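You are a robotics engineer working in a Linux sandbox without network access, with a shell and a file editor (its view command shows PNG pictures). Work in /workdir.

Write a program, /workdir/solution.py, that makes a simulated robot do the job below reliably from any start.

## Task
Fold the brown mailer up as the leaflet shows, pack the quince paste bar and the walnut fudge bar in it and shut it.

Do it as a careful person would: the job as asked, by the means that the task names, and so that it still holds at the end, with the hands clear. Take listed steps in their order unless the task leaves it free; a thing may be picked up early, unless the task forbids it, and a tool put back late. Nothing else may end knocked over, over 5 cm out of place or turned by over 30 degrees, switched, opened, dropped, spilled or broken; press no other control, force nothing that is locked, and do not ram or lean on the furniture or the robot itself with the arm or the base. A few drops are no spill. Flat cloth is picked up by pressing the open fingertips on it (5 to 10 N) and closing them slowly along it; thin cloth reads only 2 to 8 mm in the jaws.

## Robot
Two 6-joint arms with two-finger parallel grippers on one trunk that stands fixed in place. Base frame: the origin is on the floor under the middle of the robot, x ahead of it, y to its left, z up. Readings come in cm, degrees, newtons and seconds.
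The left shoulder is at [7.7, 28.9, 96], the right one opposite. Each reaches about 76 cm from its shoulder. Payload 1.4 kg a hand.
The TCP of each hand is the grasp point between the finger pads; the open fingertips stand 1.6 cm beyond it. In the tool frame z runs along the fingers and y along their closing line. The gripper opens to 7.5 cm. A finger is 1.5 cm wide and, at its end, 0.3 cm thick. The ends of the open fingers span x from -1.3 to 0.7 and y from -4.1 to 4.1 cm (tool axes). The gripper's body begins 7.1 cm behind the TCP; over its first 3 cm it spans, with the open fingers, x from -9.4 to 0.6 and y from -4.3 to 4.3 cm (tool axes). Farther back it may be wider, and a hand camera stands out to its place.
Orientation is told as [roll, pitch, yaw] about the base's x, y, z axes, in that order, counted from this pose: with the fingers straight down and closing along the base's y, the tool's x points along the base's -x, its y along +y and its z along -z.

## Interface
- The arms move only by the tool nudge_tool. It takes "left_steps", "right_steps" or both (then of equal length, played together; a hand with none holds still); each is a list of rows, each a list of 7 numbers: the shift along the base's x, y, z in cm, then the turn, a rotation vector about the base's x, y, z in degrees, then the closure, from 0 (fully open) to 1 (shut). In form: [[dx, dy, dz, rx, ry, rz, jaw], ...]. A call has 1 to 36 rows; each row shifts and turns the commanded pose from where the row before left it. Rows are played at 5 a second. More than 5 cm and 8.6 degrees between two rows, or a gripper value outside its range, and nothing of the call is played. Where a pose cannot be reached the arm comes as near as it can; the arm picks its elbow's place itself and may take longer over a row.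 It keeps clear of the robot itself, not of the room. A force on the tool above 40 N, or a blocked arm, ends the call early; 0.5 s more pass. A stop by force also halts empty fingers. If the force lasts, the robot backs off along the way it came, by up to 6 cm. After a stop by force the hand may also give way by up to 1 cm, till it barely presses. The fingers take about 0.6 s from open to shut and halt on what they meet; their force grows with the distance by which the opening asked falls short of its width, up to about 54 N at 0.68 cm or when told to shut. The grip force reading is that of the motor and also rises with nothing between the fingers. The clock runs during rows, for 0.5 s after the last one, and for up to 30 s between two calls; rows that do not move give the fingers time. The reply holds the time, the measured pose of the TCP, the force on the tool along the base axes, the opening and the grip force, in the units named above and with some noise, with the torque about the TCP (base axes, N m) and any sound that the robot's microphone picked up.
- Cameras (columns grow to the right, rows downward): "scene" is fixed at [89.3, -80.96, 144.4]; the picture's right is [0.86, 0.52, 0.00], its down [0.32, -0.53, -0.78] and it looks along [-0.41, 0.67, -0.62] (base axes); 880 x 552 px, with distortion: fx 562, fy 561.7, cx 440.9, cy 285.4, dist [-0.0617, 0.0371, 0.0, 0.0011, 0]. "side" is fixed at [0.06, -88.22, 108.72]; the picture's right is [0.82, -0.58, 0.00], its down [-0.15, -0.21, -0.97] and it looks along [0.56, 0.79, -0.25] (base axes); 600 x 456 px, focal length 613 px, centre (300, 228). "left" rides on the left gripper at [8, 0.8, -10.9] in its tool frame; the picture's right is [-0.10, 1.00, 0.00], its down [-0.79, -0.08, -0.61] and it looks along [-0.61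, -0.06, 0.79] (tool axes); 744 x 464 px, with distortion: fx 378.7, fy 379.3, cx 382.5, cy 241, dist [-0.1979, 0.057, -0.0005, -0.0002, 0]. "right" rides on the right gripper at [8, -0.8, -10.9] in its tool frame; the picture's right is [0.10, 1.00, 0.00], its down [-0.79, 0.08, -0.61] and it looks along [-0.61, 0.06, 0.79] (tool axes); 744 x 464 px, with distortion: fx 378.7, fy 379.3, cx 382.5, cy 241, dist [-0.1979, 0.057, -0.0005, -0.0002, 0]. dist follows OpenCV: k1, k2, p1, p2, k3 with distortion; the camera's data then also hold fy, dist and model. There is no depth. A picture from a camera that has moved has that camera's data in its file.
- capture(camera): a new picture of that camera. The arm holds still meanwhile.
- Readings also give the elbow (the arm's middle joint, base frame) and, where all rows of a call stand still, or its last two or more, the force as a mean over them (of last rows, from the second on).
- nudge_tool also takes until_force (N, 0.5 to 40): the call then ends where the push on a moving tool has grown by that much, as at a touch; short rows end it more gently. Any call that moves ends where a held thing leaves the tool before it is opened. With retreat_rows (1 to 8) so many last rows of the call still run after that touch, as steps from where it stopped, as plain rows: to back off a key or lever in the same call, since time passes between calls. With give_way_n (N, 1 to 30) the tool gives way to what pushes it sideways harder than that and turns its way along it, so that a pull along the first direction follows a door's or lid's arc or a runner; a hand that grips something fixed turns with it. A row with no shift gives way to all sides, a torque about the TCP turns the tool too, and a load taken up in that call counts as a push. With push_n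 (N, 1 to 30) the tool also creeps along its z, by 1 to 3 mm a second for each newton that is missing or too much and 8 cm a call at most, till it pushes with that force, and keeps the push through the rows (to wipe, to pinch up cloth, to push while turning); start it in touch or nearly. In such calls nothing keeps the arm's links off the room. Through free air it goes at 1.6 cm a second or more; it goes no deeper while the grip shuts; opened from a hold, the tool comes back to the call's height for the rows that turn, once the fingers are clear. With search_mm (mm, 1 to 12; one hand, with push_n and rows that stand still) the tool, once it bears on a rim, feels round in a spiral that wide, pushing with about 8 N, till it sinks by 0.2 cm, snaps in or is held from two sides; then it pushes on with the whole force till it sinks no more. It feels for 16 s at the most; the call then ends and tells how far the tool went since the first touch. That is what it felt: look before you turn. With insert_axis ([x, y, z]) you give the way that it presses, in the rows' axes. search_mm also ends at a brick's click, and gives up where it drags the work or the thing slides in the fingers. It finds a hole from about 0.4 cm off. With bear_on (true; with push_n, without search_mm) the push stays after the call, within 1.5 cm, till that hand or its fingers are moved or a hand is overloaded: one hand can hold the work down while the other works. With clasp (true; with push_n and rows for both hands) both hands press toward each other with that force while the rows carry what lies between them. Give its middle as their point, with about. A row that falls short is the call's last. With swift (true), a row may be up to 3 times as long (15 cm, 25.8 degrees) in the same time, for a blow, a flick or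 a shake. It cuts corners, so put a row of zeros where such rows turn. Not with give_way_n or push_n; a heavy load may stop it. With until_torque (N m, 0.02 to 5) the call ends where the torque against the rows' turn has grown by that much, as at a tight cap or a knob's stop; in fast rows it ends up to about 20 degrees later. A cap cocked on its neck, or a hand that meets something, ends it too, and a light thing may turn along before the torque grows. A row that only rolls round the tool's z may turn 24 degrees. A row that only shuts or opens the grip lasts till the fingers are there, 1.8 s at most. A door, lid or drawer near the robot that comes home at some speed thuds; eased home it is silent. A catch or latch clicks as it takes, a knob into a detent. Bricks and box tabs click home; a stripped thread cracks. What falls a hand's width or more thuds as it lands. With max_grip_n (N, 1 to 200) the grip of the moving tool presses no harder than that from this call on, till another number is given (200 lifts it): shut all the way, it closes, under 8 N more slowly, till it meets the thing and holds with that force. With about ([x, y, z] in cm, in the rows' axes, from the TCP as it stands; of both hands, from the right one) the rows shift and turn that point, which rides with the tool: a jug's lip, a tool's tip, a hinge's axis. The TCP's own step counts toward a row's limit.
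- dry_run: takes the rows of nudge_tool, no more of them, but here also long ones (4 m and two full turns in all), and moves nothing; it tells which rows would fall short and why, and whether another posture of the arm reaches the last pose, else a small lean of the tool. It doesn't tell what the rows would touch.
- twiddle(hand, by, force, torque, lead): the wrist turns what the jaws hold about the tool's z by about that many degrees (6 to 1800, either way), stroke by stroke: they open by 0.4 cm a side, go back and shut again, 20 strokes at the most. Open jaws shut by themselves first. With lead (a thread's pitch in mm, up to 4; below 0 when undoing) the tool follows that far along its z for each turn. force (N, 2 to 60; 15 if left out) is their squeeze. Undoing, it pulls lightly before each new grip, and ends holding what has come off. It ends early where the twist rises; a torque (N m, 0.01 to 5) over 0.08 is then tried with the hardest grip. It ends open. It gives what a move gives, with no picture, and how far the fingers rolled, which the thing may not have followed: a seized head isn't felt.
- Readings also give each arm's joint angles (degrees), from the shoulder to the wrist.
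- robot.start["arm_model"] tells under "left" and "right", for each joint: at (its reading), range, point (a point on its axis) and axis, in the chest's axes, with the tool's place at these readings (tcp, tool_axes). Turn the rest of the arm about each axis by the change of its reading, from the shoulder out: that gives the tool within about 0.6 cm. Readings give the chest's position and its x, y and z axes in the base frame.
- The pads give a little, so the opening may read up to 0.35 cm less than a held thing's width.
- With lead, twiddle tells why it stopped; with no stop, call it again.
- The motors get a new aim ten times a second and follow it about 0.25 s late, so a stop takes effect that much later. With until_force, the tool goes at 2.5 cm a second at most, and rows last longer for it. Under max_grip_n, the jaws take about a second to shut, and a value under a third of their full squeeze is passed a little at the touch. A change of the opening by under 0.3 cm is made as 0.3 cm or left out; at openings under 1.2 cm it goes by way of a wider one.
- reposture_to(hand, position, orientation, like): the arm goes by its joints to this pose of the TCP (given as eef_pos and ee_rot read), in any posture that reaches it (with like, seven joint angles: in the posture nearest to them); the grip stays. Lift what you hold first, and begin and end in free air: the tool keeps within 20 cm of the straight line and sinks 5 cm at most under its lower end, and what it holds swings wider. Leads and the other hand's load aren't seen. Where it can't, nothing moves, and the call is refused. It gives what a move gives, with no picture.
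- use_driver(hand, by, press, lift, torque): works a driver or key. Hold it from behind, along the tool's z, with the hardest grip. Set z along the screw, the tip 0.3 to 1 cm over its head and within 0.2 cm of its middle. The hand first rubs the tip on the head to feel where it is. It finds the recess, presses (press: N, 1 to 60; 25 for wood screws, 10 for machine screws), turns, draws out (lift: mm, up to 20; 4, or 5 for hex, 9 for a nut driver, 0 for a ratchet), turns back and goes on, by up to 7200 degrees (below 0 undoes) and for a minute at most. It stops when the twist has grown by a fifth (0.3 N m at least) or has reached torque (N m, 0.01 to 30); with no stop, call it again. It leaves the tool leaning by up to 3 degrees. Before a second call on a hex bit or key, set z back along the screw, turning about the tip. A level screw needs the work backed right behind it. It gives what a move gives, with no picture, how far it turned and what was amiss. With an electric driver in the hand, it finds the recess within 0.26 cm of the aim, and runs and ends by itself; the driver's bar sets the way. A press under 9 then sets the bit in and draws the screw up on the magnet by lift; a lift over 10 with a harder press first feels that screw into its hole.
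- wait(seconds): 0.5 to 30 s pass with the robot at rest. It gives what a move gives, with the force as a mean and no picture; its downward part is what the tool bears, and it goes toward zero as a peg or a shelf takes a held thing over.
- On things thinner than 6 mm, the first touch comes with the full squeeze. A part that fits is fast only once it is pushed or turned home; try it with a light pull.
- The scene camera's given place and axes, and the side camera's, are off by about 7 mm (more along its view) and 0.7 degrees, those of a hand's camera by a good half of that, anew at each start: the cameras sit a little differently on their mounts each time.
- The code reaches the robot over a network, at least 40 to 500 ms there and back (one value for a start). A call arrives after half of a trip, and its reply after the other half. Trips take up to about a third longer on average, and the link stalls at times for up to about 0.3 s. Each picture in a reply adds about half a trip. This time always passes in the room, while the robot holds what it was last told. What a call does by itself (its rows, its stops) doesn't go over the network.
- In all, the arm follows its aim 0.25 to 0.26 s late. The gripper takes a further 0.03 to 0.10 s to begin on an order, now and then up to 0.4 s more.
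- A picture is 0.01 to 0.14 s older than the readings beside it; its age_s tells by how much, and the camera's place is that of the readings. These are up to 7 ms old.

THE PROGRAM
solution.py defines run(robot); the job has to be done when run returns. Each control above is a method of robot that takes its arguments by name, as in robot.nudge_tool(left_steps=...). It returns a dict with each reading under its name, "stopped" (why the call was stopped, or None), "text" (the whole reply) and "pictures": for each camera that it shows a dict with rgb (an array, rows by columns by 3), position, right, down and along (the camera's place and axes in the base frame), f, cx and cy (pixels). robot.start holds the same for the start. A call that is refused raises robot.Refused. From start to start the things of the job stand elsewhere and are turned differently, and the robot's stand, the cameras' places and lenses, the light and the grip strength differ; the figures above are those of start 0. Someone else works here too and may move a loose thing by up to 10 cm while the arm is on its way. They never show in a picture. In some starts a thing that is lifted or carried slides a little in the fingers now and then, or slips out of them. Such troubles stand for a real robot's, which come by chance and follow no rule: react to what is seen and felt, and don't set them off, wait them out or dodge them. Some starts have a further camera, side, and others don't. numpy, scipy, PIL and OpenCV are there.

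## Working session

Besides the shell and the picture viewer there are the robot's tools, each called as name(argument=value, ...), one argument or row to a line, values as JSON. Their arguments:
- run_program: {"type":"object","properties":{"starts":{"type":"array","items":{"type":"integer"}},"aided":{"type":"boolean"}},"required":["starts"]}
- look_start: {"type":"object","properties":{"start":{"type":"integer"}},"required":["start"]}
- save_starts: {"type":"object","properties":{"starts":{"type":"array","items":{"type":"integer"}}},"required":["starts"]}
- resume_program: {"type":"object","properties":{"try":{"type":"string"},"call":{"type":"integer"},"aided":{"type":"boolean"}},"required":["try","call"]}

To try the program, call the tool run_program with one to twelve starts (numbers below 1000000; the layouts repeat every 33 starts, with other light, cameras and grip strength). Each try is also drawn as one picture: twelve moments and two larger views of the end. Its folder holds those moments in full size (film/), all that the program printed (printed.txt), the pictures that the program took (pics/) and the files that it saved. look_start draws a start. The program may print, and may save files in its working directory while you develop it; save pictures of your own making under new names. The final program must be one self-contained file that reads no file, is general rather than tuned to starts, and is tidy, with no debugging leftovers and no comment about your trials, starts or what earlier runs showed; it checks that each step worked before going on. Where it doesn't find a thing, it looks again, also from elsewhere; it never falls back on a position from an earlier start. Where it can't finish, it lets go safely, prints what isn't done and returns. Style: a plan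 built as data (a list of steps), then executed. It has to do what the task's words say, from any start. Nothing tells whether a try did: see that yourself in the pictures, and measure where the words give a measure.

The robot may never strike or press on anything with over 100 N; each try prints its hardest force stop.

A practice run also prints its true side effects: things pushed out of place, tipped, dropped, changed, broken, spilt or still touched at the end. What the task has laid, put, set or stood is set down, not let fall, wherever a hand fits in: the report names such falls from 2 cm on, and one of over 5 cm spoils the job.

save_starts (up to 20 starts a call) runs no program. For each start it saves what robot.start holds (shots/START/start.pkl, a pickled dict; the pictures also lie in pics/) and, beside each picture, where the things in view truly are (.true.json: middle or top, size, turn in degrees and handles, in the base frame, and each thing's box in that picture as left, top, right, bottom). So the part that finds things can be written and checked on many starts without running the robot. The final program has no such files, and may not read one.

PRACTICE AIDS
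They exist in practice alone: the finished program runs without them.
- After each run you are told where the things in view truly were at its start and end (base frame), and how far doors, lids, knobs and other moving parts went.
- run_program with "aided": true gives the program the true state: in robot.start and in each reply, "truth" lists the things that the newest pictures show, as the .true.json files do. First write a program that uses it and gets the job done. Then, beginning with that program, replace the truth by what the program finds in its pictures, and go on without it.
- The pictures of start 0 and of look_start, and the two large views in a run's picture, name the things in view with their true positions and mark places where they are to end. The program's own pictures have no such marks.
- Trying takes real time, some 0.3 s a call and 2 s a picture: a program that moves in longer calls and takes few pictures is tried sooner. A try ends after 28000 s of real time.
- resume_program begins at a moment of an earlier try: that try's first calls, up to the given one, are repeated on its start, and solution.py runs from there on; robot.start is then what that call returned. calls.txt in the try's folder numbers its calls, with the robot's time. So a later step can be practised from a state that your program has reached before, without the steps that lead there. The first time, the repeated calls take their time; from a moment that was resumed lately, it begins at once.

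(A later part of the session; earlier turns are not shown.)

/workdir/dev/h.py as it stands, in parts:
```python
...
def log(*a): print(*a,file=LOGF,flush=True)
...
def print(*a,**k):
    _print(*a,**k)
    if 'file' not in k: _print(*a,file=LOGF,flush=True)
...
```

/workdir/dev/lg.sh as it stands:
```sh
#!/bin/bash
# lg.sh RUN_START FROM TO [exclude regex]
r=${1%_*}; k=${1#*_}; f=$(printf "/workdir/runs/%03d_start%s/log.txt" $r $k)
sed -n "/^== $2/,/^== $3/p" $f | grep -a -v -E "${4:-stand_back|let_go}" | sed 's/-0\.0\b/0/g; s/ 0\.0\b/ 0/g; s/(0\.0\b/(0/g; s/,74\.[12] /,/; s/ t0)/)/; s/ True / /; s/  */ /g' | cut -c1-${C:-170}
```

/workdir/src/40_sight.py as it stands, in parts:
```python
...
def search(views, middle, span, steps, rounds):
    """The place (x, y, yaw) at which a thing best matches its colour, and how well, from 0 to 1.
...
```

```bash
cd /workdir; C=200 dev/lg.sh 82_114 8.1 10.3 | sed -n '1,200p' | grep -v "fold_ear \|hold_down\|hold_floor\|leave_floor\|ease_off"
```

```text
== 8.1 fold the left ears in call 188 t342 M(41.5,-0.2,y-90) err(-0.4 0 -0.1) 
 189 fold_ears l(-20.1 0 12.8) 
 look#18 222 slr 738/764 err(-0.4 0 -0.1) Lfear=92/85 | 
== 9.1 fold the right ears in call 222 t410 M(41.5,-0.2,y-90) err(-0.4 0 -0.1) Lfear=92/85
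 223 fold_ears r(20.2 -0.1 12.9) 
 look#19 256 slr 695/712 err(-0.4 0 0) Lfear=90/85 Rfear=82/86 | 
== 10.1 fold and lock the right side wall call 256 t479 M(41.5,-0.2,y-90) err(-0.4 0 0) Lfear=90/85 Rfear=82/86
 260 straighten_walls r(7.6 -9.9 11.1) 
 261 straighten_walls r(7.7 -6.0 3.6)e(0.2 0.2 0.4) fwall=92
 262 straighten_walls r(7.6 -9.3 14.3) fwall=85
 263 straighten_walls r(17.9 -1.6 15.0) 
 264 straighten_walls r(7.9 10.8 2.5) 
 265 straighten_walls r(7.9 6.3 2.3)e(0.1 -0.2 -0.5) bwall=92 Rwing=2
 266 straighten_walls r(20.0 6.3 10.6) bwall=88
 267 meet_edge r(23.6 -0.2 6.9) 
 268 meet_edge r(23.3 -0.1 0.9) 
 269 meet_edge r(22.0 -0.2 0.1)F(9 -1 1) l(-1.8 -0.8 0.7)e(0.2 -0.5 0.4)F(-4 -1 22) 
 270 pry_flap r(22.0 -0.2 0.1)F(9 -1 -1) l(-1.8 -0.8 0.7)e(0.2 -0.5 0.4)F(-6 -2 22) 
 271 pry_flap r(21.9 -0.2 1.2)F(8 1 -1) l(-1.8 -0.8 0.7)e(0.2 -0.5 0.4)F(-6 -3 23) Rout=2 Rtop=3 Rin=3
 272 pry_flap r(21.7 -0.2 1.6)F(9 0 1) l(-1.8 -0.8 0.7)e(0.2 -0.5 0.4)F(-6 -3 24) Rout=-0 Rtop=7 Rin=7
 273 pry_flap r(21.5 -0.2 2.5)F(8 1 1) l(-1.8 -0.8 0.7)e(0.2 -0.5 0.4)F(-5 -3 23) Rtop=11 Rin=12
 274 pry_flap r(21.0 -0.2 3.4)e(-0.2 -0.2 0.4)F(8 1 2) l(-1.8 -0.8 0.7)e(0.2 -0.5 0.4)F(-4 -2 24) Rtop=15 Rin=17
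 275 pry_flap r(18.6 0.3 3.6)e(-2.3 0.3 0)F(5 -1 2) l(-1.8 -0.7 0.7)e(0.2 -0.4 0.4)F(-4 -2 24) Rtop=-0 Rin=3
 276 pry_flap r(23.2 0 9.7) l(-2.0 -0.7 0.8)e(0 -0.4 0.5)F(-2 -1 24) 
 look#20 279 slr 288/317 err(-0.4 -0.2 -0.2) Lfear=90/85 Rfear=82/86 Rtop=3/-0 | 
 280 roll_flap r(25.7 -1.2 6.3) 
 281 roll_flap r(22.0 -1.1 0.2)e(1.3 -0.1 -0.2)F(7 -1 1) 
 282 roll_flap r(20.9 -0.5 3.8)e(1.4 0.5 -0.3)F(6 1 0) Rtop=15 Rin=19
 283 roll_flap r(15.7 -1.5 8.0)e(-1.0 -0.5 0.2) Rtop=3 Rin=22
 284 roll_flap r(12.4 -1.7 9.5)e(-0.6 -0.7 0.3) 
 285 roll_flap r(9.8 -1.4 8.8)e(0 -0.4 -0.4) 
 286 roll_flap r(7.3 -1.7 8.6)e(-1.3 -0.7 0.5) 
 287 roll_flap r(8.0 -1.4 7.4)e(0.1 -0.4 -0.5) 
 288 roll_flap r(9.3 -1.1 5.6)e(2.3 -0.1 -1.5) 
 289 roll_flap r(6.5 -1.1 6.4) 
 290 roll_flap r(6.1 -0.6 5.9)e(-0.6 0.4 0.3) 
 293 roll_flap r(5.7 -1.6 4.4)e(-0.7 -0.6 -0.1) bwall=86 Rfear=82 M(40.6,-0.1,y-95)
 294 roll_flap r(5.9 -1.1 3.2)e(-0.5 -0.1 0.1) Rbear=75
 295 roll_flap r(6.2 -0.7 2.0) Rbear=65
 296 close_wall r(7.8 -0.9 1.6) Rbear=62
 297 close_wall r(9.2 -1.3 1.3) Rfear=84
fold and lock the right side wall: the right side wall does not close
 look#21 307 slr 728/775 err(-0.3 0 0.5) Lfear=92/85 Rbear=79/63 Rout=-6/0 Rtop=46/3 Rin=-8/22 | 
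== 10.2 fold and lock the right side wall call 307 t582 M(40.5,-0.4,y-95) err(-0.3 0 0.5) Lfear=92/85 Rbear=79/63 Rout=-6/0 Rtop=46/3 Rin=-8/22
 311 straighten_walls r(7.7 -10.2 11.0)e(0.2 -0.5 -0.2) 
 312 straighten_walls r(7.6 -6.2 3.6)F(2 -4 2) fwall=92
 313 straighten_walls r(7.7 -9.5 14.2) fwall=85
 314 straighten_walls r(18.1 -1.8 14.8) 
 315 straighten_walls r(7.9 10.7 3.1) 
 316 straighten_walls r(8.1 6.3 2.5)F(-0 5 -2) bwall=92
 317 straighten_walls r(20.1 5.9 10.5)e(0.3 -0.6 -0.3) bwall=88
 318 roll_flap r(25.7 -1.5 6.3)e(0.2 -0.5 -0.1) 
 319 roll_flap r(20.7 -1.4 0.4) 
 320 roll_flap r(19.4 -1.5 4.2)e(-0.1 -0.5 0.2) Rout=9 Rtop=8 Rin=28
 321 roll_flap r(16.9 -1.2 7.5) bwall=82 Rbear=65 Rout=23 Rtop=13 Rin=40
 322 roll_flap r(13.1 -0.6 9.3) bwall=77 Rbear=73 Rout=43 Rtop=16 Rin=48
 323 roll_flap r(9.6 -0.8 9.7)e(-0.2 0.2 0.5) fwall=83 Rfear=84 Rbear=80 Rout=60 Rtop=18 Rin=54
 324 roll_flap r(7.3 -1.2 8.0)e(-0.8 -0.2 0.2) Rfear=85 Rbear=83 Rout=68 Rin=80
 325 roll_flap r(7.7 -1.3 7.1)e(0.2 -0.3 -0.4) Rout=62 Rin=95
 326 roll_flap r(7.5 -1.3 6.9)e(0.5 -0.3 -0.2)F(1 -2 5) Rbear=88 Rout=66
 327 roll_flap r(6.8 -1.3 6.4)F(3 -2 7) bwall=85 Rfear=89 Rbear=132 Rout=87 Rtop=5 Rin=105
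 328 roll_flap r(6.2 -1.3 6.3)e(-0.5 -0.3 0.6)F(2 -3 8) bwall=92 Rfear=100 Rbear=148 Rout=92
 331 roll_flap r(5.5 -1.0 4.9)e(-1.0 0 0.4) bwall=89 Rfear=89 Rbear=89 Rout=87 Rtop=15 Rin=119 Rwing=-1 M(41.1,0.4,y-95)
 332 roll_flap r(5.5 -0.8 3.5)e(-1.0 0.2 0.4) Rout=90 Rin=132
 333 roll_flap r(5.6 -0.6 2.5)e(-0.7 0.4 0.7) Rtop=19
 334 close_wall r(7.1 -0.7 2.2)e(-0.8 0.3 0.9) Rtop=21 M(41.1,0.1,y-94)
 335 close_wall r(8.1 -0.6 2.0)e(-0.9 0.4 0.7)w0.85 g33 Rtop=58 Rin=122 M(41.0,0.4,74.6 y-94 t3)
 337 stroke_wall r(9.1 -1.5 2.7)e(0.4 -0.5 -0.2) Rtop=50 Rin=120 M(40.3,-0.3,74.7 y-95 t4)
 339 stroke_wall r(9.5 -2.0 2.1)e(0.5 -1.0 -0.8)F(0 -1 7)w0.83 g43 Rtop=59 M(39.6,-0.1,74.4 y-94 t2)
 340 stroke_wall r(9.6 -2.1 1.8)e(0.6 -1.1 -1.1)F(0 0 13)w0.83 g43 M(39.6,-0.2,y-94)
 341 stroke_wall r(9.5 -2.1 1.8)e(0.5 -1.1 -1.1)F(-1 -0 17)w0.83 g43 
 342 stroke_wall r(9.4 -2.2 1.8)e(0.4 -1.2 -1.1)F(0 1 19)w0.85 g43 
 343 stroke_wall r(9.5 -2.2 1.9)w0.83 g42 
 345 stroke_wall r(8.9 -1.1 2.9) bwall=86 Rtop=52 M(40.3,0.1,74.9 y-94 t8)
 347 stroke_wall r(9.5 -2.2 1.9)e(0.5 -1.2 -1.0)F(-2 1 8)w0.90 g6 Rtop=60 M(39.7,-0.1,y-94)
 348 stroke_wall r(9.4 -2.4 1.4)e(0.4 -1.4 -1.5)F(-2 2 8)w0.90 g7 
 349 stroke_wall r(9.4 -2.4 1.3)w0.92 g7 
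 351 stroke_wall r(9.1 -1.4 2.5)e(0.3 -0.4 -0.4) Rtop=54 Rin=118 M(40.3,-0.1,75.0 y-94 t7)
 353 stroke_wall r(9.8 -2.7 1.3)e(0.8 -1.7 -1.6)F(-1 0 7)w0.90 g12 Rtop=60 Rin=119 M(39.5,-0.4,y-94)
 354 stroke_wall r(9.8 -2.8 1.4)w0.90 g13 M(39.5,-0.4,74.3 y-95 t2)
 356 stroke_wall r(9.1 -1.1 3.0) Rtop=54 Rin=118 M(40.7,0.0,75.3 y-94 t11)
 358 stroke_wall r(9.5 -2.4 1.5)e(0.5 -1.4 -1.4)F(-1 1 8)w0.87 g14 Rtop=60 Rin=120 M(39.9,-0.2,y-94)
 359 stroke_wall r(9.5 -2.5 1.5)w0.87 g14 
 361 stroke_wall r(9.0 -1.3 2.8) bwall=84 Rtop=54 Rin=117 M(40.9,0.0,75.0 y-94 t8)
 363 stroke_wall r(9.5 -2.2 1.6)e(0.5 -1.2 -1.3)F(-1 -0 8)w0.85 g26 Rtop=60 Rin=120 M(40.3,-0.1,y-94)
 364 stroke_wall r(9.4 -2.3 1.7)w0.85 g26 M(40.4,-0.2,74.4 y-94 t2)
 365 stroke_wall r(9.4 -1.3 2.4) Rfear=86 Rbear=86 Rout=60 Rtop=34 Rin=76 M(40.5,-0.2,y-93)
 366 stroke_wall r(9.1 -5.2 11.5) Rout=52 M(40.3,0.1,y-95)
 look#22 370 slr 696/814 err(-0.4 -0.4 -0.2) Lfear=88/84 Lbear=76/81 Rfear=82/86 Rbear=79/86 Rtop=71/34 Rin=104/76 | 
 look#23 374 slr 703/795 err(-0.4 -0.3 -0.3) Lfear=88/84 Rfear=81/86 Rbear=79/86 Rtop=69/34 Rin=40/76 | 
== 10.3 fold and lock the right side wall call 374 t708 M(40.3,0.1,y-95) err(-0.4 -0.3 -0.3) Lfear=88/84 Rfear=81/86 Rbear=79/86 Rtop=69/34 Rin=40/76
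```

```bash
cd /workdir; cat dev/rolls.py; cat dev/snap.py; cat dev/mk.sh; sed -n 140,360p src/40_sight.py
```

```text
#!/usr/bin/env python3
"""rolls.py RUN: every first roll of a side flap, as tip(u,z) and (outer,top,inner)"""
import sys,glob,re
for f in sorted(glob.glob('/workdir/runs/%03d_start*/log.txt'%int(sys.argv[1]))):
    st={}; out=None; tag=''; prev=''
    for l in open(f,errors='ignore'):
        if l.startswith('=='): tag=l.split()[1]; continue
        for k,v in re.findall(r'(\w+)=(-?\d+)(?![/\d])',l): st[k]=int(v)
        w=l.split()
        if len(w)>2 and w[1]=='roll_flap' and tag.endswith('.1'):
            h=w[2][0].upper(); a=tuple(st.get(h+n,0) for n in('out','top','in'))
            if out is None: out=[f.split('/')[-2][4:].replace('start','')+h,'set%d+%d'%a[1:]]; n=0
            n+=1; p=re.match(r'.\((\S+) (\S+) (\S+?)\)',' '.join(w[2:]))
            if int(sys.argv[2])<=n<=int(sys.argv[3]): out.append('(%.1f,%.1f)%d,%d,%d'%(abs(float(p[1])),float(p[3]),*a))
        elif out and 'EXTRA' not in l and w[1] not in('ease_off','leave_floor'): print(*out); out=None
#!/usr/bin/env python3
"""snap.py RUN_START TAG -> dev/cmd.py with SNAP; prints the call to resume from"""
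import sys,glob,pickle,base64,zlib
r,_,k=sys.argv[1].partition('_')
run=sorted(glob.glob(f'/workdir/runs/{int(r):03d}_start{k or "*"}'))[0]
s=pickle.load(open(run+'/snaps.pkl','rb'))[sys.argv[2]]
open('/workdir/dev/cmd.py','w').write('\nSNAP=%r\n'%base64.b64encode(zlib.compress(pickle.dumps(s))).decode()); print(run.split('/')[-1],s[0])
#!/bin/bash
cd /workdir; cat "$@" > solution.py; python3 -m py_compile solution.py

    def angle(self, crease):
        return self.state[self.index(crease)]

    def spread(self, crease):
        return self.doubt[self.index(crease), self.index(crease)] ** 0.5

    def poses(self, state=None):
        state = self.state if state is None else state
        return panel_poses(state[self.PLACE], state[self.ANGLES])

    def reset(self, where, values, spread):
        """Forget some of the state and put a guess in its stead."""
        self.state[where] = values
        self.doubt[where, :] = self.doubt[:, where] = 0
        index = np.arange(len(self.state))[where]
        self.doubt[index, index] = np.square(spread)

    def guess(self, crease, angle, spread):
        self.reset(self.index(crease), angle, spread)

    def fix(self, crease, angle):
        self.guess(crease, angle, 0.3)
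        self.loose = [name for name in self.loose if name != crease]

    def loosen(self, shift, yaw):
        """Allow for the mailer's having moved, and its bent creases."""
        self.doubt[self.PLACE, self.PLACE] += np.diag(vec(shift, shift, yaw) ** 2)
        for crease in self.loose:
            self.doubt[self.index(crease), self.index(crease)] += 2 * (abs(self.angle(crease)) > 5)

    def settle(self):
        """Stop learning the errors of the arms and cameras, which the flat blank shows best."""
        self.reset(slice(0, 42), self.state[:42].copy(), 0.001)
        self.jitter, self.loose = 2.0, [crease for crease in CREASES if "top" not in crease]

    def camera_place(self, picture, state):
        jitter = shifted(state[self.JITTER[picture.camera]])
        if picture.camera not in HANDS:
            return picture.reading @ shifted(state[self.SCENE]) @ jitter
        flaws = state[self.FLAWS[picture.camera]]
        return picture.arm.correction(picture.arm.joints, flaws) @ picture.reading @ shifted(flaws[12:]) @ jitter

    def camera_slope(self, picture, state):
        """How the camera shifts and turns with each number of the state."""
        slope, numbers = np.zeros((6, len(state))), np.arange(len(state))
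        here = self.camera_place(picture, state)
        for i in np.r_[numbers[self.FLAWS.get(picture.camera, self.SCENE)], numbers[self.JITTER[picture.camera]]]:
            there = self.camera_place(picture, state + 0.1 * (numbers == i))
            slope[:, i] = 10 * np.r_[there[:3, 3] - here[:3, 3], np.radians(turn_between(here[:3, :3], there[:3, :3]))]
        return slope

    def find(self, pictures, span, steps):
        """Search around the believed place for the mailer as it is now folded."""
        poses, views = self.poses(), []
        to_floor = np.linalg.inv(poses["floor"])
        inner, outer = (np.vstack([carry(poses[name], (panel.rim + np.cross(panel.along, UP) * gap)[1::4])
                                   for name, panel in PANELS.items() if panel.reach > 2]) for gap in (-1.3, 1.6))
        flat = abs(self.state[self.ANGLES]).max() < 10
        for picture in pictures:
            free = np.array([not is_card(point) for point in carry(to_floor, outer)]) if flat \
                else sample(picture.outline(poses), picture.project(outer)) == 0
            views.append((picture, picture.card, carry(to_floor, inner[::2]), carry(to_floor, outer[free])))
        self.reset(self.PLACE, search(views, self.place, span, steps, 4)[0], (1, 1, 3))

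    def edge_slopes(self, picture, camera_slope, poses, points, owners, normals):
        """By how many pixels each edge point moves outward with each number of the state."""
        pixels = picture.project(points)
        pull = np.stack([((picture.project(points + 0.01 * axis) - pixels) * normals).sum(1) * 100
                         for axis in np.eye(3)], 1)
        slopes = -np.c_[pull, np.cross(points - picture.place[:3, 3], pull)] @ camera_slope
        slopes[:, self.PLACE] = np.c_[pull[:, :2], np.radians(np.cross(points - poses["floor"][:3, 3], pull)[:, 2])]
        for name in set(owners):
            own = owners == name
            for crease in hangs_on(name):
                pivot, axis = carry(poses[crease], PANELS[crease].pivot), poses[crease][:3, :3] @ PANELS[crease].axis
                slopes[own, self.index(crease)] = np.radians(np.cross(points[own] - pivot, pull[own]) @ axis)
        return slopes

    def fit(self, pictures):
        """Fit the state to the mailer's outline. Gives it with its doubt, and how many edge points are seen and met."""
        for camera, where in self.JITTER.items():
            self.reset(where, 0, self.jitter * (0.2 if camera == "scene" else 1) * np.repeat((0.07, 0.12), 3))
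        state, sure = self.state.copy(), np.linalg.inv(self.doubt)
        views = [(picture, self.camera_slope(picture, state)) for picture in pictures]
        for reach in (48, 32, 20, 12, 8, 5, 4, 3):
            poses, edges = self.poses(state), []
            for picture, camera_slope in views:
                picture.place = self.camera_place(picture, state)
                points, owners, pixels, normals = silhouette(picture, poses)
                slopes = self.edge_slopes(picture, camera_slope, poses, points, owners, normals)
                leeway = np.minimum(reach, 3 + 3 * np.sqrt(((slopes @ self.doubt) * slopes).sum(1)))
                edges.append((slopes, *find_edges(picture.card, pixels, normals, leeway)))
            slopes, offsets, clear, found = map(np.concatenate, zip(*edges))
            start = state.copy()
            for softness in np.geomspace(max(1, reach / 2), max(0.8, reach / 10), 6):
                misses = offsets - slopes @ (state - start)
                weights = found / (1 + (misses / softness) ** 2) / max(2, reach / 4) ** 2
                evidence = (slopes.T * weights) @ slopes
                state = start + np.linalg.solve(sure + evidence,
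                                                slopes.T @ (weights * offsets) + sure @ (self.state - start))
        return state, np.linalg.inv(sure + evidence), clear.sum(), (found & (abs(misses) < 2)).sum()

    def scanned(self, pictures, state):
        """A copy of this belief, with each crease tried at all its angles and set where its edges are clearly seen."""
        trial, state, angles = copy(self), state.copy(), np.arange(-48, 150, 2.0)
        trial.state, trial.doubt = self.state.copy(), self.doubt.copy()
        for crease in self.loose:
            poses, index = self.poses(state), self.index(crease)
            scores = sum(edge_scores(picture, poses, crease, angles - state[index]) for picture in pictures)
            surprise = (angles - self.angle(crease)) / max(2, self.spread(crease))
            best = np.argmax(scores - np.minimum(surprise ** 2 / 2, 14))
            if scores[best] > 4 and (self.spread(crease) > 2.5 or abs(surprise[best]) > 4):
                trial.guess(crease, angles[best], 2.5)
                state[index] = angles[best]
        return trial

    def learn(self, pictures):
        """Take up what the pictures show, if the mailer's outline is met in them."""
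        state, doubt, seen, met = self.fit(pictures)
        if self.loose and met > 0.3 * seen:
            state, doubt, seen, met = self.scanned(pictures, state).fit(pictures)
        if met < max(50, 0.52 * seen):
            return False
        self.accept(state, doubt)
        return True

    def accept(self, state, doubt):
        self.state, self.doubt = state, (doubt + doubt.T) / 2
        for name, arm in self.arms.items():
            arm.flaws = state[self.FLAWS[name]].copy()

    def see_fingertips(self, picture):
        """Learn how a hand's camera sits on its mount from where it shows the two fingertips."""
        mount = np.arange(len(self.state))[self.FLAWS[picture.camera]][12:]
        for side in (-1, 1):
            corner = carry(picture.arm.reading, (0.62, side * (picture.arm.opening / 2 + 0.1), 1.58))
            expected = picture.project(corner, picture.reading @ shifted(self.state[mount]))
            seen = find_fingertip(picture, expected)
            if seen is None:
                continue
            slopes = np.zeros((2, len(self.state)))
            for i, change in zip(mount, 0.1 * np.eye(6)):
                moved = picture.project(corner, picture.reading @ shifted(self.state[mount] + change))
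                slopes[:, i] = 10 * (moved - expected)
            doubt = slopes @ self.doubt @ slopes.T + 2.5 ** 2 * np.eye(2)
            if (seen - expected) @ np.linalg.solve(doubt, seen - expected) < 12:
                gain = self.doubt @ slopes.T @ np.linalg.inv(doubt)
                self.accept(self.state + gain @ (seen - expected), self.doubt - gain @ slopes @ self.doubt)


def silhouette(picture, poses):
    """The mailer's edges that stand against the background: points, panels, pixels and outward normals."""
    points, owners, alongs, outs = [], [], [], []
    for (name, panel), face in product(PANELS.items(), (-1, 1)):
        axes, rim = poses[name][:3, :3], carry(poses[name], panel.rim + UP * face * BOARD / 2)
        out, sight = np.cross(panel.along, UP) @ axes.T, rim - picture.place[:3, 3]
        keep = ((sight * out).sum(1) * (sight @ axes[:, 2] * face) < 0) & (sight @ picture.place[:3, 2] > 3)
        points.append(rim[keep])
        owners += [name] * keep.sum()
        alongs.append(panel.along[keep] @ axes.T)
        outs.append(out[keep] + axes[:, 2] * face)
    points, alongs, outs = np.vstack(points), np.vstack(alongs), np.vstack(outs)
    pixels = picture.project(points)
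    normals = unit(picture.project(points + 0.05 * alongs) - pixels) @ [[0, 1], [-1, 0]]
    normals *= np.sign(((picture.project(points + 0.05 * outs) - pixels) * normals).sum(1, keepdims=True))
    free = sample(picture.outline(poses), pixels[:, None] + normals[:, None] * [[2.5], [4.5]], 1).max(1) < 0.5
    return points[free], np.array(owners)[free], pixels[free], normals[free]


def edge_scores(picture, poses, crease, turns):
    """For each further turn of a crease, how well the edges that it carries are seen, against card or background."""
    moving = [name for name in PANELS if crease in hangs_on(name)]
    pivot, axis = carry(poses[crease], PANELS[crease].pivot), poses[crease][:3, :3] @ PANELS[crease].axis
    spins = np.array([turn(axis * angle) for angle in turns])
    rims = np.concatenate([carry(poses[name], panel.rim + [0 * panel.along, 0.9 * panel.along,
                                                           0.8 * np.cross(UP, panel.along)])[:, ::2]
                           for name, panel in PANELS.items() if name in moving], 1)
    points, ahead, within = (rims[:, None] - pivot) @ spins.swapaxes(1, 2) + pivot
    eye, hidden = picture.place[:3, 3], False
    for name, panel in PANELS.items():
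        eyes, seen = (((eye - pivot) @ spins + pivot)[:, None], rims[0]) if name in moving else (eye, points)
        flatten = np.linalg.inv(poses[name])
        hidden = hidden | panel.hides(carry(flatten, eyes), carry(flatten, seen))
    pixels = picture.project(points)
    along = picture.project(ahead) - pixels
    across = pixels + np.arange(-3, 4)[:, None, None, None] * (unit(along) @ [[0, 1], [-1, 0]])
    shade, card = sample(picture.shade, across, np.nan), sample(picture.card, across, np.nan)
    step = np.maximum(abs(shade[2:] - shade[:-2]) / 0.15 * np.minimum(1, 1.5 * card.max(0)),
                      abs(card[2:] - card[:-2]) / 0.35)
    edge = (np.minimum(step, 1) * vec(0.6, 0.9, 1, 0.9, 0.6)[:, None, None]).max(0)
    bare = sample(picture.card, picture.project(within), np.nan) < 0.25
    scores = np.nansum((edge - 0.35 - 0.5 * bare) * np.minimum(1, np.linalg.norm(along, axis=-1) / 6) * ~hidden, 1)
    return np.where(points[..., 2].min(1) > TABLE - 0.8, scores, -np.inf)


def find_edges(card, pixels, normals, leeway):
    """Along each normal, the offset of the likeliest step from card to background; whether in view; whether found."""
    reach = int(leeway.max(initial=1)) + 5
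    steps = np.arange(-reach, reach + 1)
    line = sample(card, pixels[:, None] + steps[:, None] * normals[:, None], np.nan)
    drop = (line[:, :-6] + line[:, 1:-5] + line[:, 2:-4] - line[:, 4:-2] - line[:, 5:-1] - line[:, 6:]) / 3
    steps, rows = steps[3:-3], np.arange(len(pixels))
    clear = np.isfinite(drop[:, reach - 3])
    drop = np.nan_to_num(drop)
    best = np.argmax(drop * np.clip(1 - 0.4 * (steps / leeway[:, None]) ** 2, 0, 1), 1).clip(1, len(steps) - 2)
    before, peak, after = drop[rows, best - 1], drop[rows, best], drop[rows, best + 1]
    offsets = steps[best] + np.clip(0.5 * (before - after) / np.minimum(before - 2 * peak + after, -1e-3), -1, 1)
    return offsets, clear, (peak > 0.35) & (abs(offsets) <= leeway)


def find_fingertip(picture, expected):
    """The top of the dark finger near a pixel, or None."""
    x, y = (expected - 25).astype(int)
    patch = picture.smooth[y:y + 60, x:x + 51].max(2)
    dark, behind = np.percentile(patch[50:], 15), np.percentile(patch[:8], 20)
    _, labels = cv2.connectedComponents((patch < (dark + behind) / 2).astype(np.uint8))
    rows, columns = np.nonzero(labels == np.bincount(labels[-1][labels[-1] > 0], minlength=2).argmax())
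    if behind < dark + 35 or not len(rows) or rows.min() == 0 or np.ptp(columns[rows <= rows.min() + 3]) > 12:
        return None
    return vec(x + columns[rows <= rows.min() + 2].mean(), y + rows.min() - 0.5)
```

```bash
cd /workdir; cat > dev/pries.py <<'E'
#!/usr/bin/env python3
"""pries.py RUN...: every pry (rows until the end, peak, set, belief) and the insertion that follows"""
import sys,glob,re
for run in sys.argv[1:]:
  for f in sorted(glob.glob('/workdir/runs/%03d_start*/log.txt'%int(run))):
    st={}; out=[]; n=0; peak=None; nroll=0
    for l in open(f,errors='ignore'):
        w=l.split()
        if l.startswith('=='):
            if out: print(f.split('/')[-2][1:].replace('start',''),*out)
            out=[]; nroll=0; tag=w[1]; h='R' if tag.startswith('10.') else 'L'; continue
        for k,v in re.findall(r'(\w+)=(-?\d+)(?![/\d])',l): st[k]=int(v)
        if len(w)<3: continue
        if w[1]=='pry_flap':
            if not n: peak=(0,0); slip=''
            n+=1; a=(st.get(h+'top',0),st.get(h+'in',0)); peak=max(peak,a,key=sum)
        elif w[0].startswith('look') and n:
            b={k:v for k,v in re.findall(r'(\w+)=(-?\d+)/',l)}
            out.append('%s pry%d pk%d+%d set%d+%d(%s,%s)'%(tag,n-1,*peak,st.get(h+'top',0),st.get(h+'in',0),b.get(h+'top','.'),b.get(h+'in','.'))); n=0
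        elif w[1]=='roll_flap':
            nroll+=1
            if nroll in(2,3,4):
                e=re.search(r'e\((\S+) (\S+) (\S+?)\)',l.split(' l(' if h=='R' else ' r(')[0]); s=1 if h=='R' else -1
                out.append('| e%.1f %d,%d,%d'%(s*float(e[1]) if e else 0,*(st.get(h+x,0) for x in('out','top','in'))))
E
python3 dev/pries.py 78 82
```

```text
78_0 10.1 pry7 pk15+23 set1+7(.,.) | e0.7 0,3,8 | e0.0 12,10,17 | e0.0 36,10,17
78_0 11.1 pry7 pk16+30 set4+12(.,9) | e0.0 0,4,12 | e0.0 10,11,20 | e0.0 33,13,23
78_1 10.1 pry7 pk14+22 set1+7(.,.) | e0.0 0,3,9 | e0.0 11,10,18 | e0.0 37,10,18
78_1 11.1 pry7 pk15+26 set2+9(.,.) | e0.0 0,2,9 | e0.0 11,10,17 | e0.0 35,12,19
78_11 10.1 pry7 pk15+28 set3+10(6,.) | e0.0 0,3,10 | e0.0 11,10,18 | e0.0 35,12,20
78_11 11.1 pry7 pk16+27 set3+10(.,.) | e0.0 0,3,10 | e0.0 12,10,18 | e0.0 34,12,20
78_12 10.1 pry7 pk15+23 set1+7(.,.) | e0.4 0,1,7 | e0.0 11,10,17 | e0.0 36,10,17
78_12 11.1 pry7 pk15+29 set0+11(3,5) | e0.0 0,1,11 | e0.0 12,7,20 | e0.0 35,9,22
78_13 10.1 pry7 pk15+29 set-1+10(3,7) | e0.0 0,1,12 | e0.0 13,8,20 | e0.0 37,8,20
78_13 11.1 pry7 pk14+27 set2+10(.,.) | e0.5 0,2,10 | e0.0 10,10,19 | e0.0 35,10,19
78_14 10.1 pry7 pk14+28 set2+10(7,4) | e0.0 0,2,10 | e0.0 12,9,18 | e0.0 32,12,22
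78_14 11.1 pry7 pk15+30 set-1+11(3,7) | e0.0 0,-1,11 | e0.0 11,7,20 | e0.0 35,9,23
78_2 10.1 pry7 pk14+25 set-2+6(2,3) | e0.8 0,0,8 | e0.0 12,8,16 | e0.0 38,8,16
78_2 | e-1.1 47,51,9 | e0.3 69,55,9 | e0.1 86,68,9
78_2 11.1 pry7 pk16+27 set2+10(.,.) | e0.0 0,2,10 | e0.0 13,10,18 | e0.0 35,12,20
78_24 10.1 pry7 pk17+24 set3+8(9,2) | e0.0 0,3,8 | e0.0 10,11,17 | e0.0 34,13,19
78_24 11.1 pry7 pk15+32 set4+14(.,9) | e0.0 0,4,14 | e0.0 12,9,20 | e0.0 32,14,25
78_28 10.1 pry7 pk15+23 set1+8(.,.) | e0.0 0,4,10 | e0.0 13,10,17 | e0.0 36,10,17
78_28 11.1 pry7 pk15+30 set-1+11(4,5) | e0.5 0,0,11 | e0.0 12,7,20 | e0.0 35,9,23
78_4 10.1 pry7 pk15+24 set-2+9(4,5) | e0.0 0,1,10 | e0.0 12,7,19 | e0.0 36,8,20
78_4 | e-1.0 45,45,11 | e0.1 67,52,11 | e0.3 81,64,14
78_4 11.1 pry7 pk15+30 set0+12(4,7) | e0.0 0,0,12 | e0.0 12,6,20 | e0.0 36,8,23
78_7 10.1 pry7 pk15+20 set-2+4(.,.) 10.1 pry7 pk14+32 set0+14(.,.) | e0.0 0,0,14 | e0.0 11,7,22 | e0.0 34,8,24
78_7 11.1 pry7 pk14+28 set2+10(.,7) | e0.0 0,2,10 | e0.0 12,9,18 | e0.0 35,11,21
78_9 10.1 pry7 pk15+24 set1+7(.,.) | e0.8 0,1,7 | e0.0 11,9,17 | e0.0 35,11,19
78_9 | e4.7 44,53,10
78_9 | e-0.9 40,53,10 | e0.5 75,53,10 | e1.2 90,84,10
82_102 10.1 pry7 pk14+22 set0+5(.,.) | e0.6 0,2,7 | e0.0 12,10,15 | e0.0 38,10,15
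82_102 11.1 pry7 pk15+30 set0+12(3,7) | e0.0 0,0,12 | e0.0 12,6,20 | e0.0 35,8,22
82_104 10.1 pry7 pk14+19 set-2+4(.,.) 10.1 pry7 pk13+31 set0+13(7,6) | e0.0 0,0,13 | e0.0 11,6,21 | e0.0 34,9,24
82_104 11.1 pry7 pk15+30 set-2+11(4,5) | e0.0 0,2,13 | e0.0 13,8,21 | e0.0 36,8,21
82_114 10.1 pry6 pk15+17 set0+3(3,.) | e1.3 0,0,3 | e1.4 0,15,19 | e-1.0 0,3,22
82_114 | e0.0 0,3,22 | e-0.1 9,8,28 | e0.0 23,13,40
82_114 | e0.0 52,34,76 | e-0.1 52,34,76 | e0.0 52,34,76
82_115 10.1 pry7 pk15+22 set-2+8(3,5) | e0.0 0,1,10 | e0.0 11,8,19 | e0.0 35,8,19
82_115 11.1 pry7 pk15+29 set-1+10(3,7) | e0.0 0,2,13 | e-0.2 13,7,19 | e0.0 36,7,21
82_118 10.1 pry7 pk15+24 set-2+9(3,5) | e0.5 0,1,11 | e0.0 12,8,19 | e0.0 37,8,19
82_118 11.1 pry7 pk14+24 set1+7(.,.) | e0.4 0,2,7 | e0.0 11,10,18 | e0.0 36,10,18
82_119 10.1 pry7 pk15+26 set2+9(7,4) | e0.0 0,4,9 | e0.0 12,10,18 | e0.0 34,12,19
82_119 11.1 pry7 pk16+29 set5+12(.,.) | e0.0 0,5,12 | e0.0 11,11,19 | e0.0 33,14,22
82_120 10.1 pry7 pk15+29 set-1+11(3,7) | e0.0 0,0,11 | e0.0 11,8,21 | e0.0 35,8,21
82_120 11.1 pry7 pk15+30 set-1+11(2,7) | e0.5 0,0,11 | e0.0 12,7,20 | e0.0 36,9,23
82_121 10.1 pry7 pk15+28 set2+10(.,7) | e0.0 0,2,10 | e0.0 11,10,19 | e0.0 35,11,21
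82_121 11.1 pry6 pk14+14 set-1+2(.,.) 11.1 pry7 pk16+27 set3+10(.,.) | e0.0 0,3,10 | e0.0 11,10,19 | e0.0 33,13,21
82_122 10.1 pry7 pk15+30 set-1+11(7,4) | e0.0 0,-1,11 | e0.0 10,7,21 | e0.0 35,9,21
82_122 11.1 pry7 pk15+30 set-1+11(4,7) | e0.6 1,1,11 | e0.0 12,7,21 | e0.0 37,7,21
82_126 10.1 pry7 pk15+28 set-1+10(3,.) | e0.0 0,-1,10 | e0.0 10,8,20 | e0.0 34,10,22
82_126 11.1 pry7 pk15+30 set4+12(.,7) | e0.0 0,4,12 | e0.0 11,10,19 | e0.0 33,12,22
82_130 10.1 pry7 pk15+30 set2+11(7,6) | e0.0 0,2,11 | e0.0 10,9,20 | e0.0 33,11,22
82_130 11.1 pry7 pk18+26 set6+10(.,.) | e0.0 0,6,10 | e0.0 11,12,18 | e0.0 34,12,18
82_131 10.1 pry7 pk15+21 set-2+6(2,.) | e0.0 0,1,8 | e0.0 12,8,17 | e0.0 36,8,17
82_131 11.1 pry7 pk15+33 set0+14(6,5) | e0.0 0,0,14 | e0.0 12,6,22 | e0.0 35,6,24
```

```bash
cd /workdir; ls; wc -l src/*; cat /tmp/ed.py; cat dev/go.sh; cat dev/x.py
```

```text
__pycache__
dev
pics
runs
shots
solution.py
src
start0
view
   92 src/10_base.py
   94 src/20_mailer.py
  158 src/30_arm.py
  360 src/40_sight.py
  206 src/50_body.py
   48 src/55_looking.py
  528 src/60_skills.py
  208 src/65_bars.py
  123 src/70_lid.py
   92 src/80_plan.py
 1909 total
def sub(path, old, new, count=1):
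    p='/workdir/src/'+path; s=open(p).read()
    assert s.count(old)>=1, (path, old[:60])
    assert count!=1 or s.count(old)==1, ('many', path, old[:60])
    open(p,'w').write(s.replace(old,new))
#!/bin/bash
# go.sh [RUN TAG] : build the shadow version of solution.py (dev/x.py is appended)
cd /workdir
if [ -z "$1" ]; then echo > dev/cmd.py; else python3 dev/snap.py $1 $2 || exit; fi
touch dev/x.py; dev/mk.sh src/*.py dev/h.py dev/cmd.py dev/x.py
```

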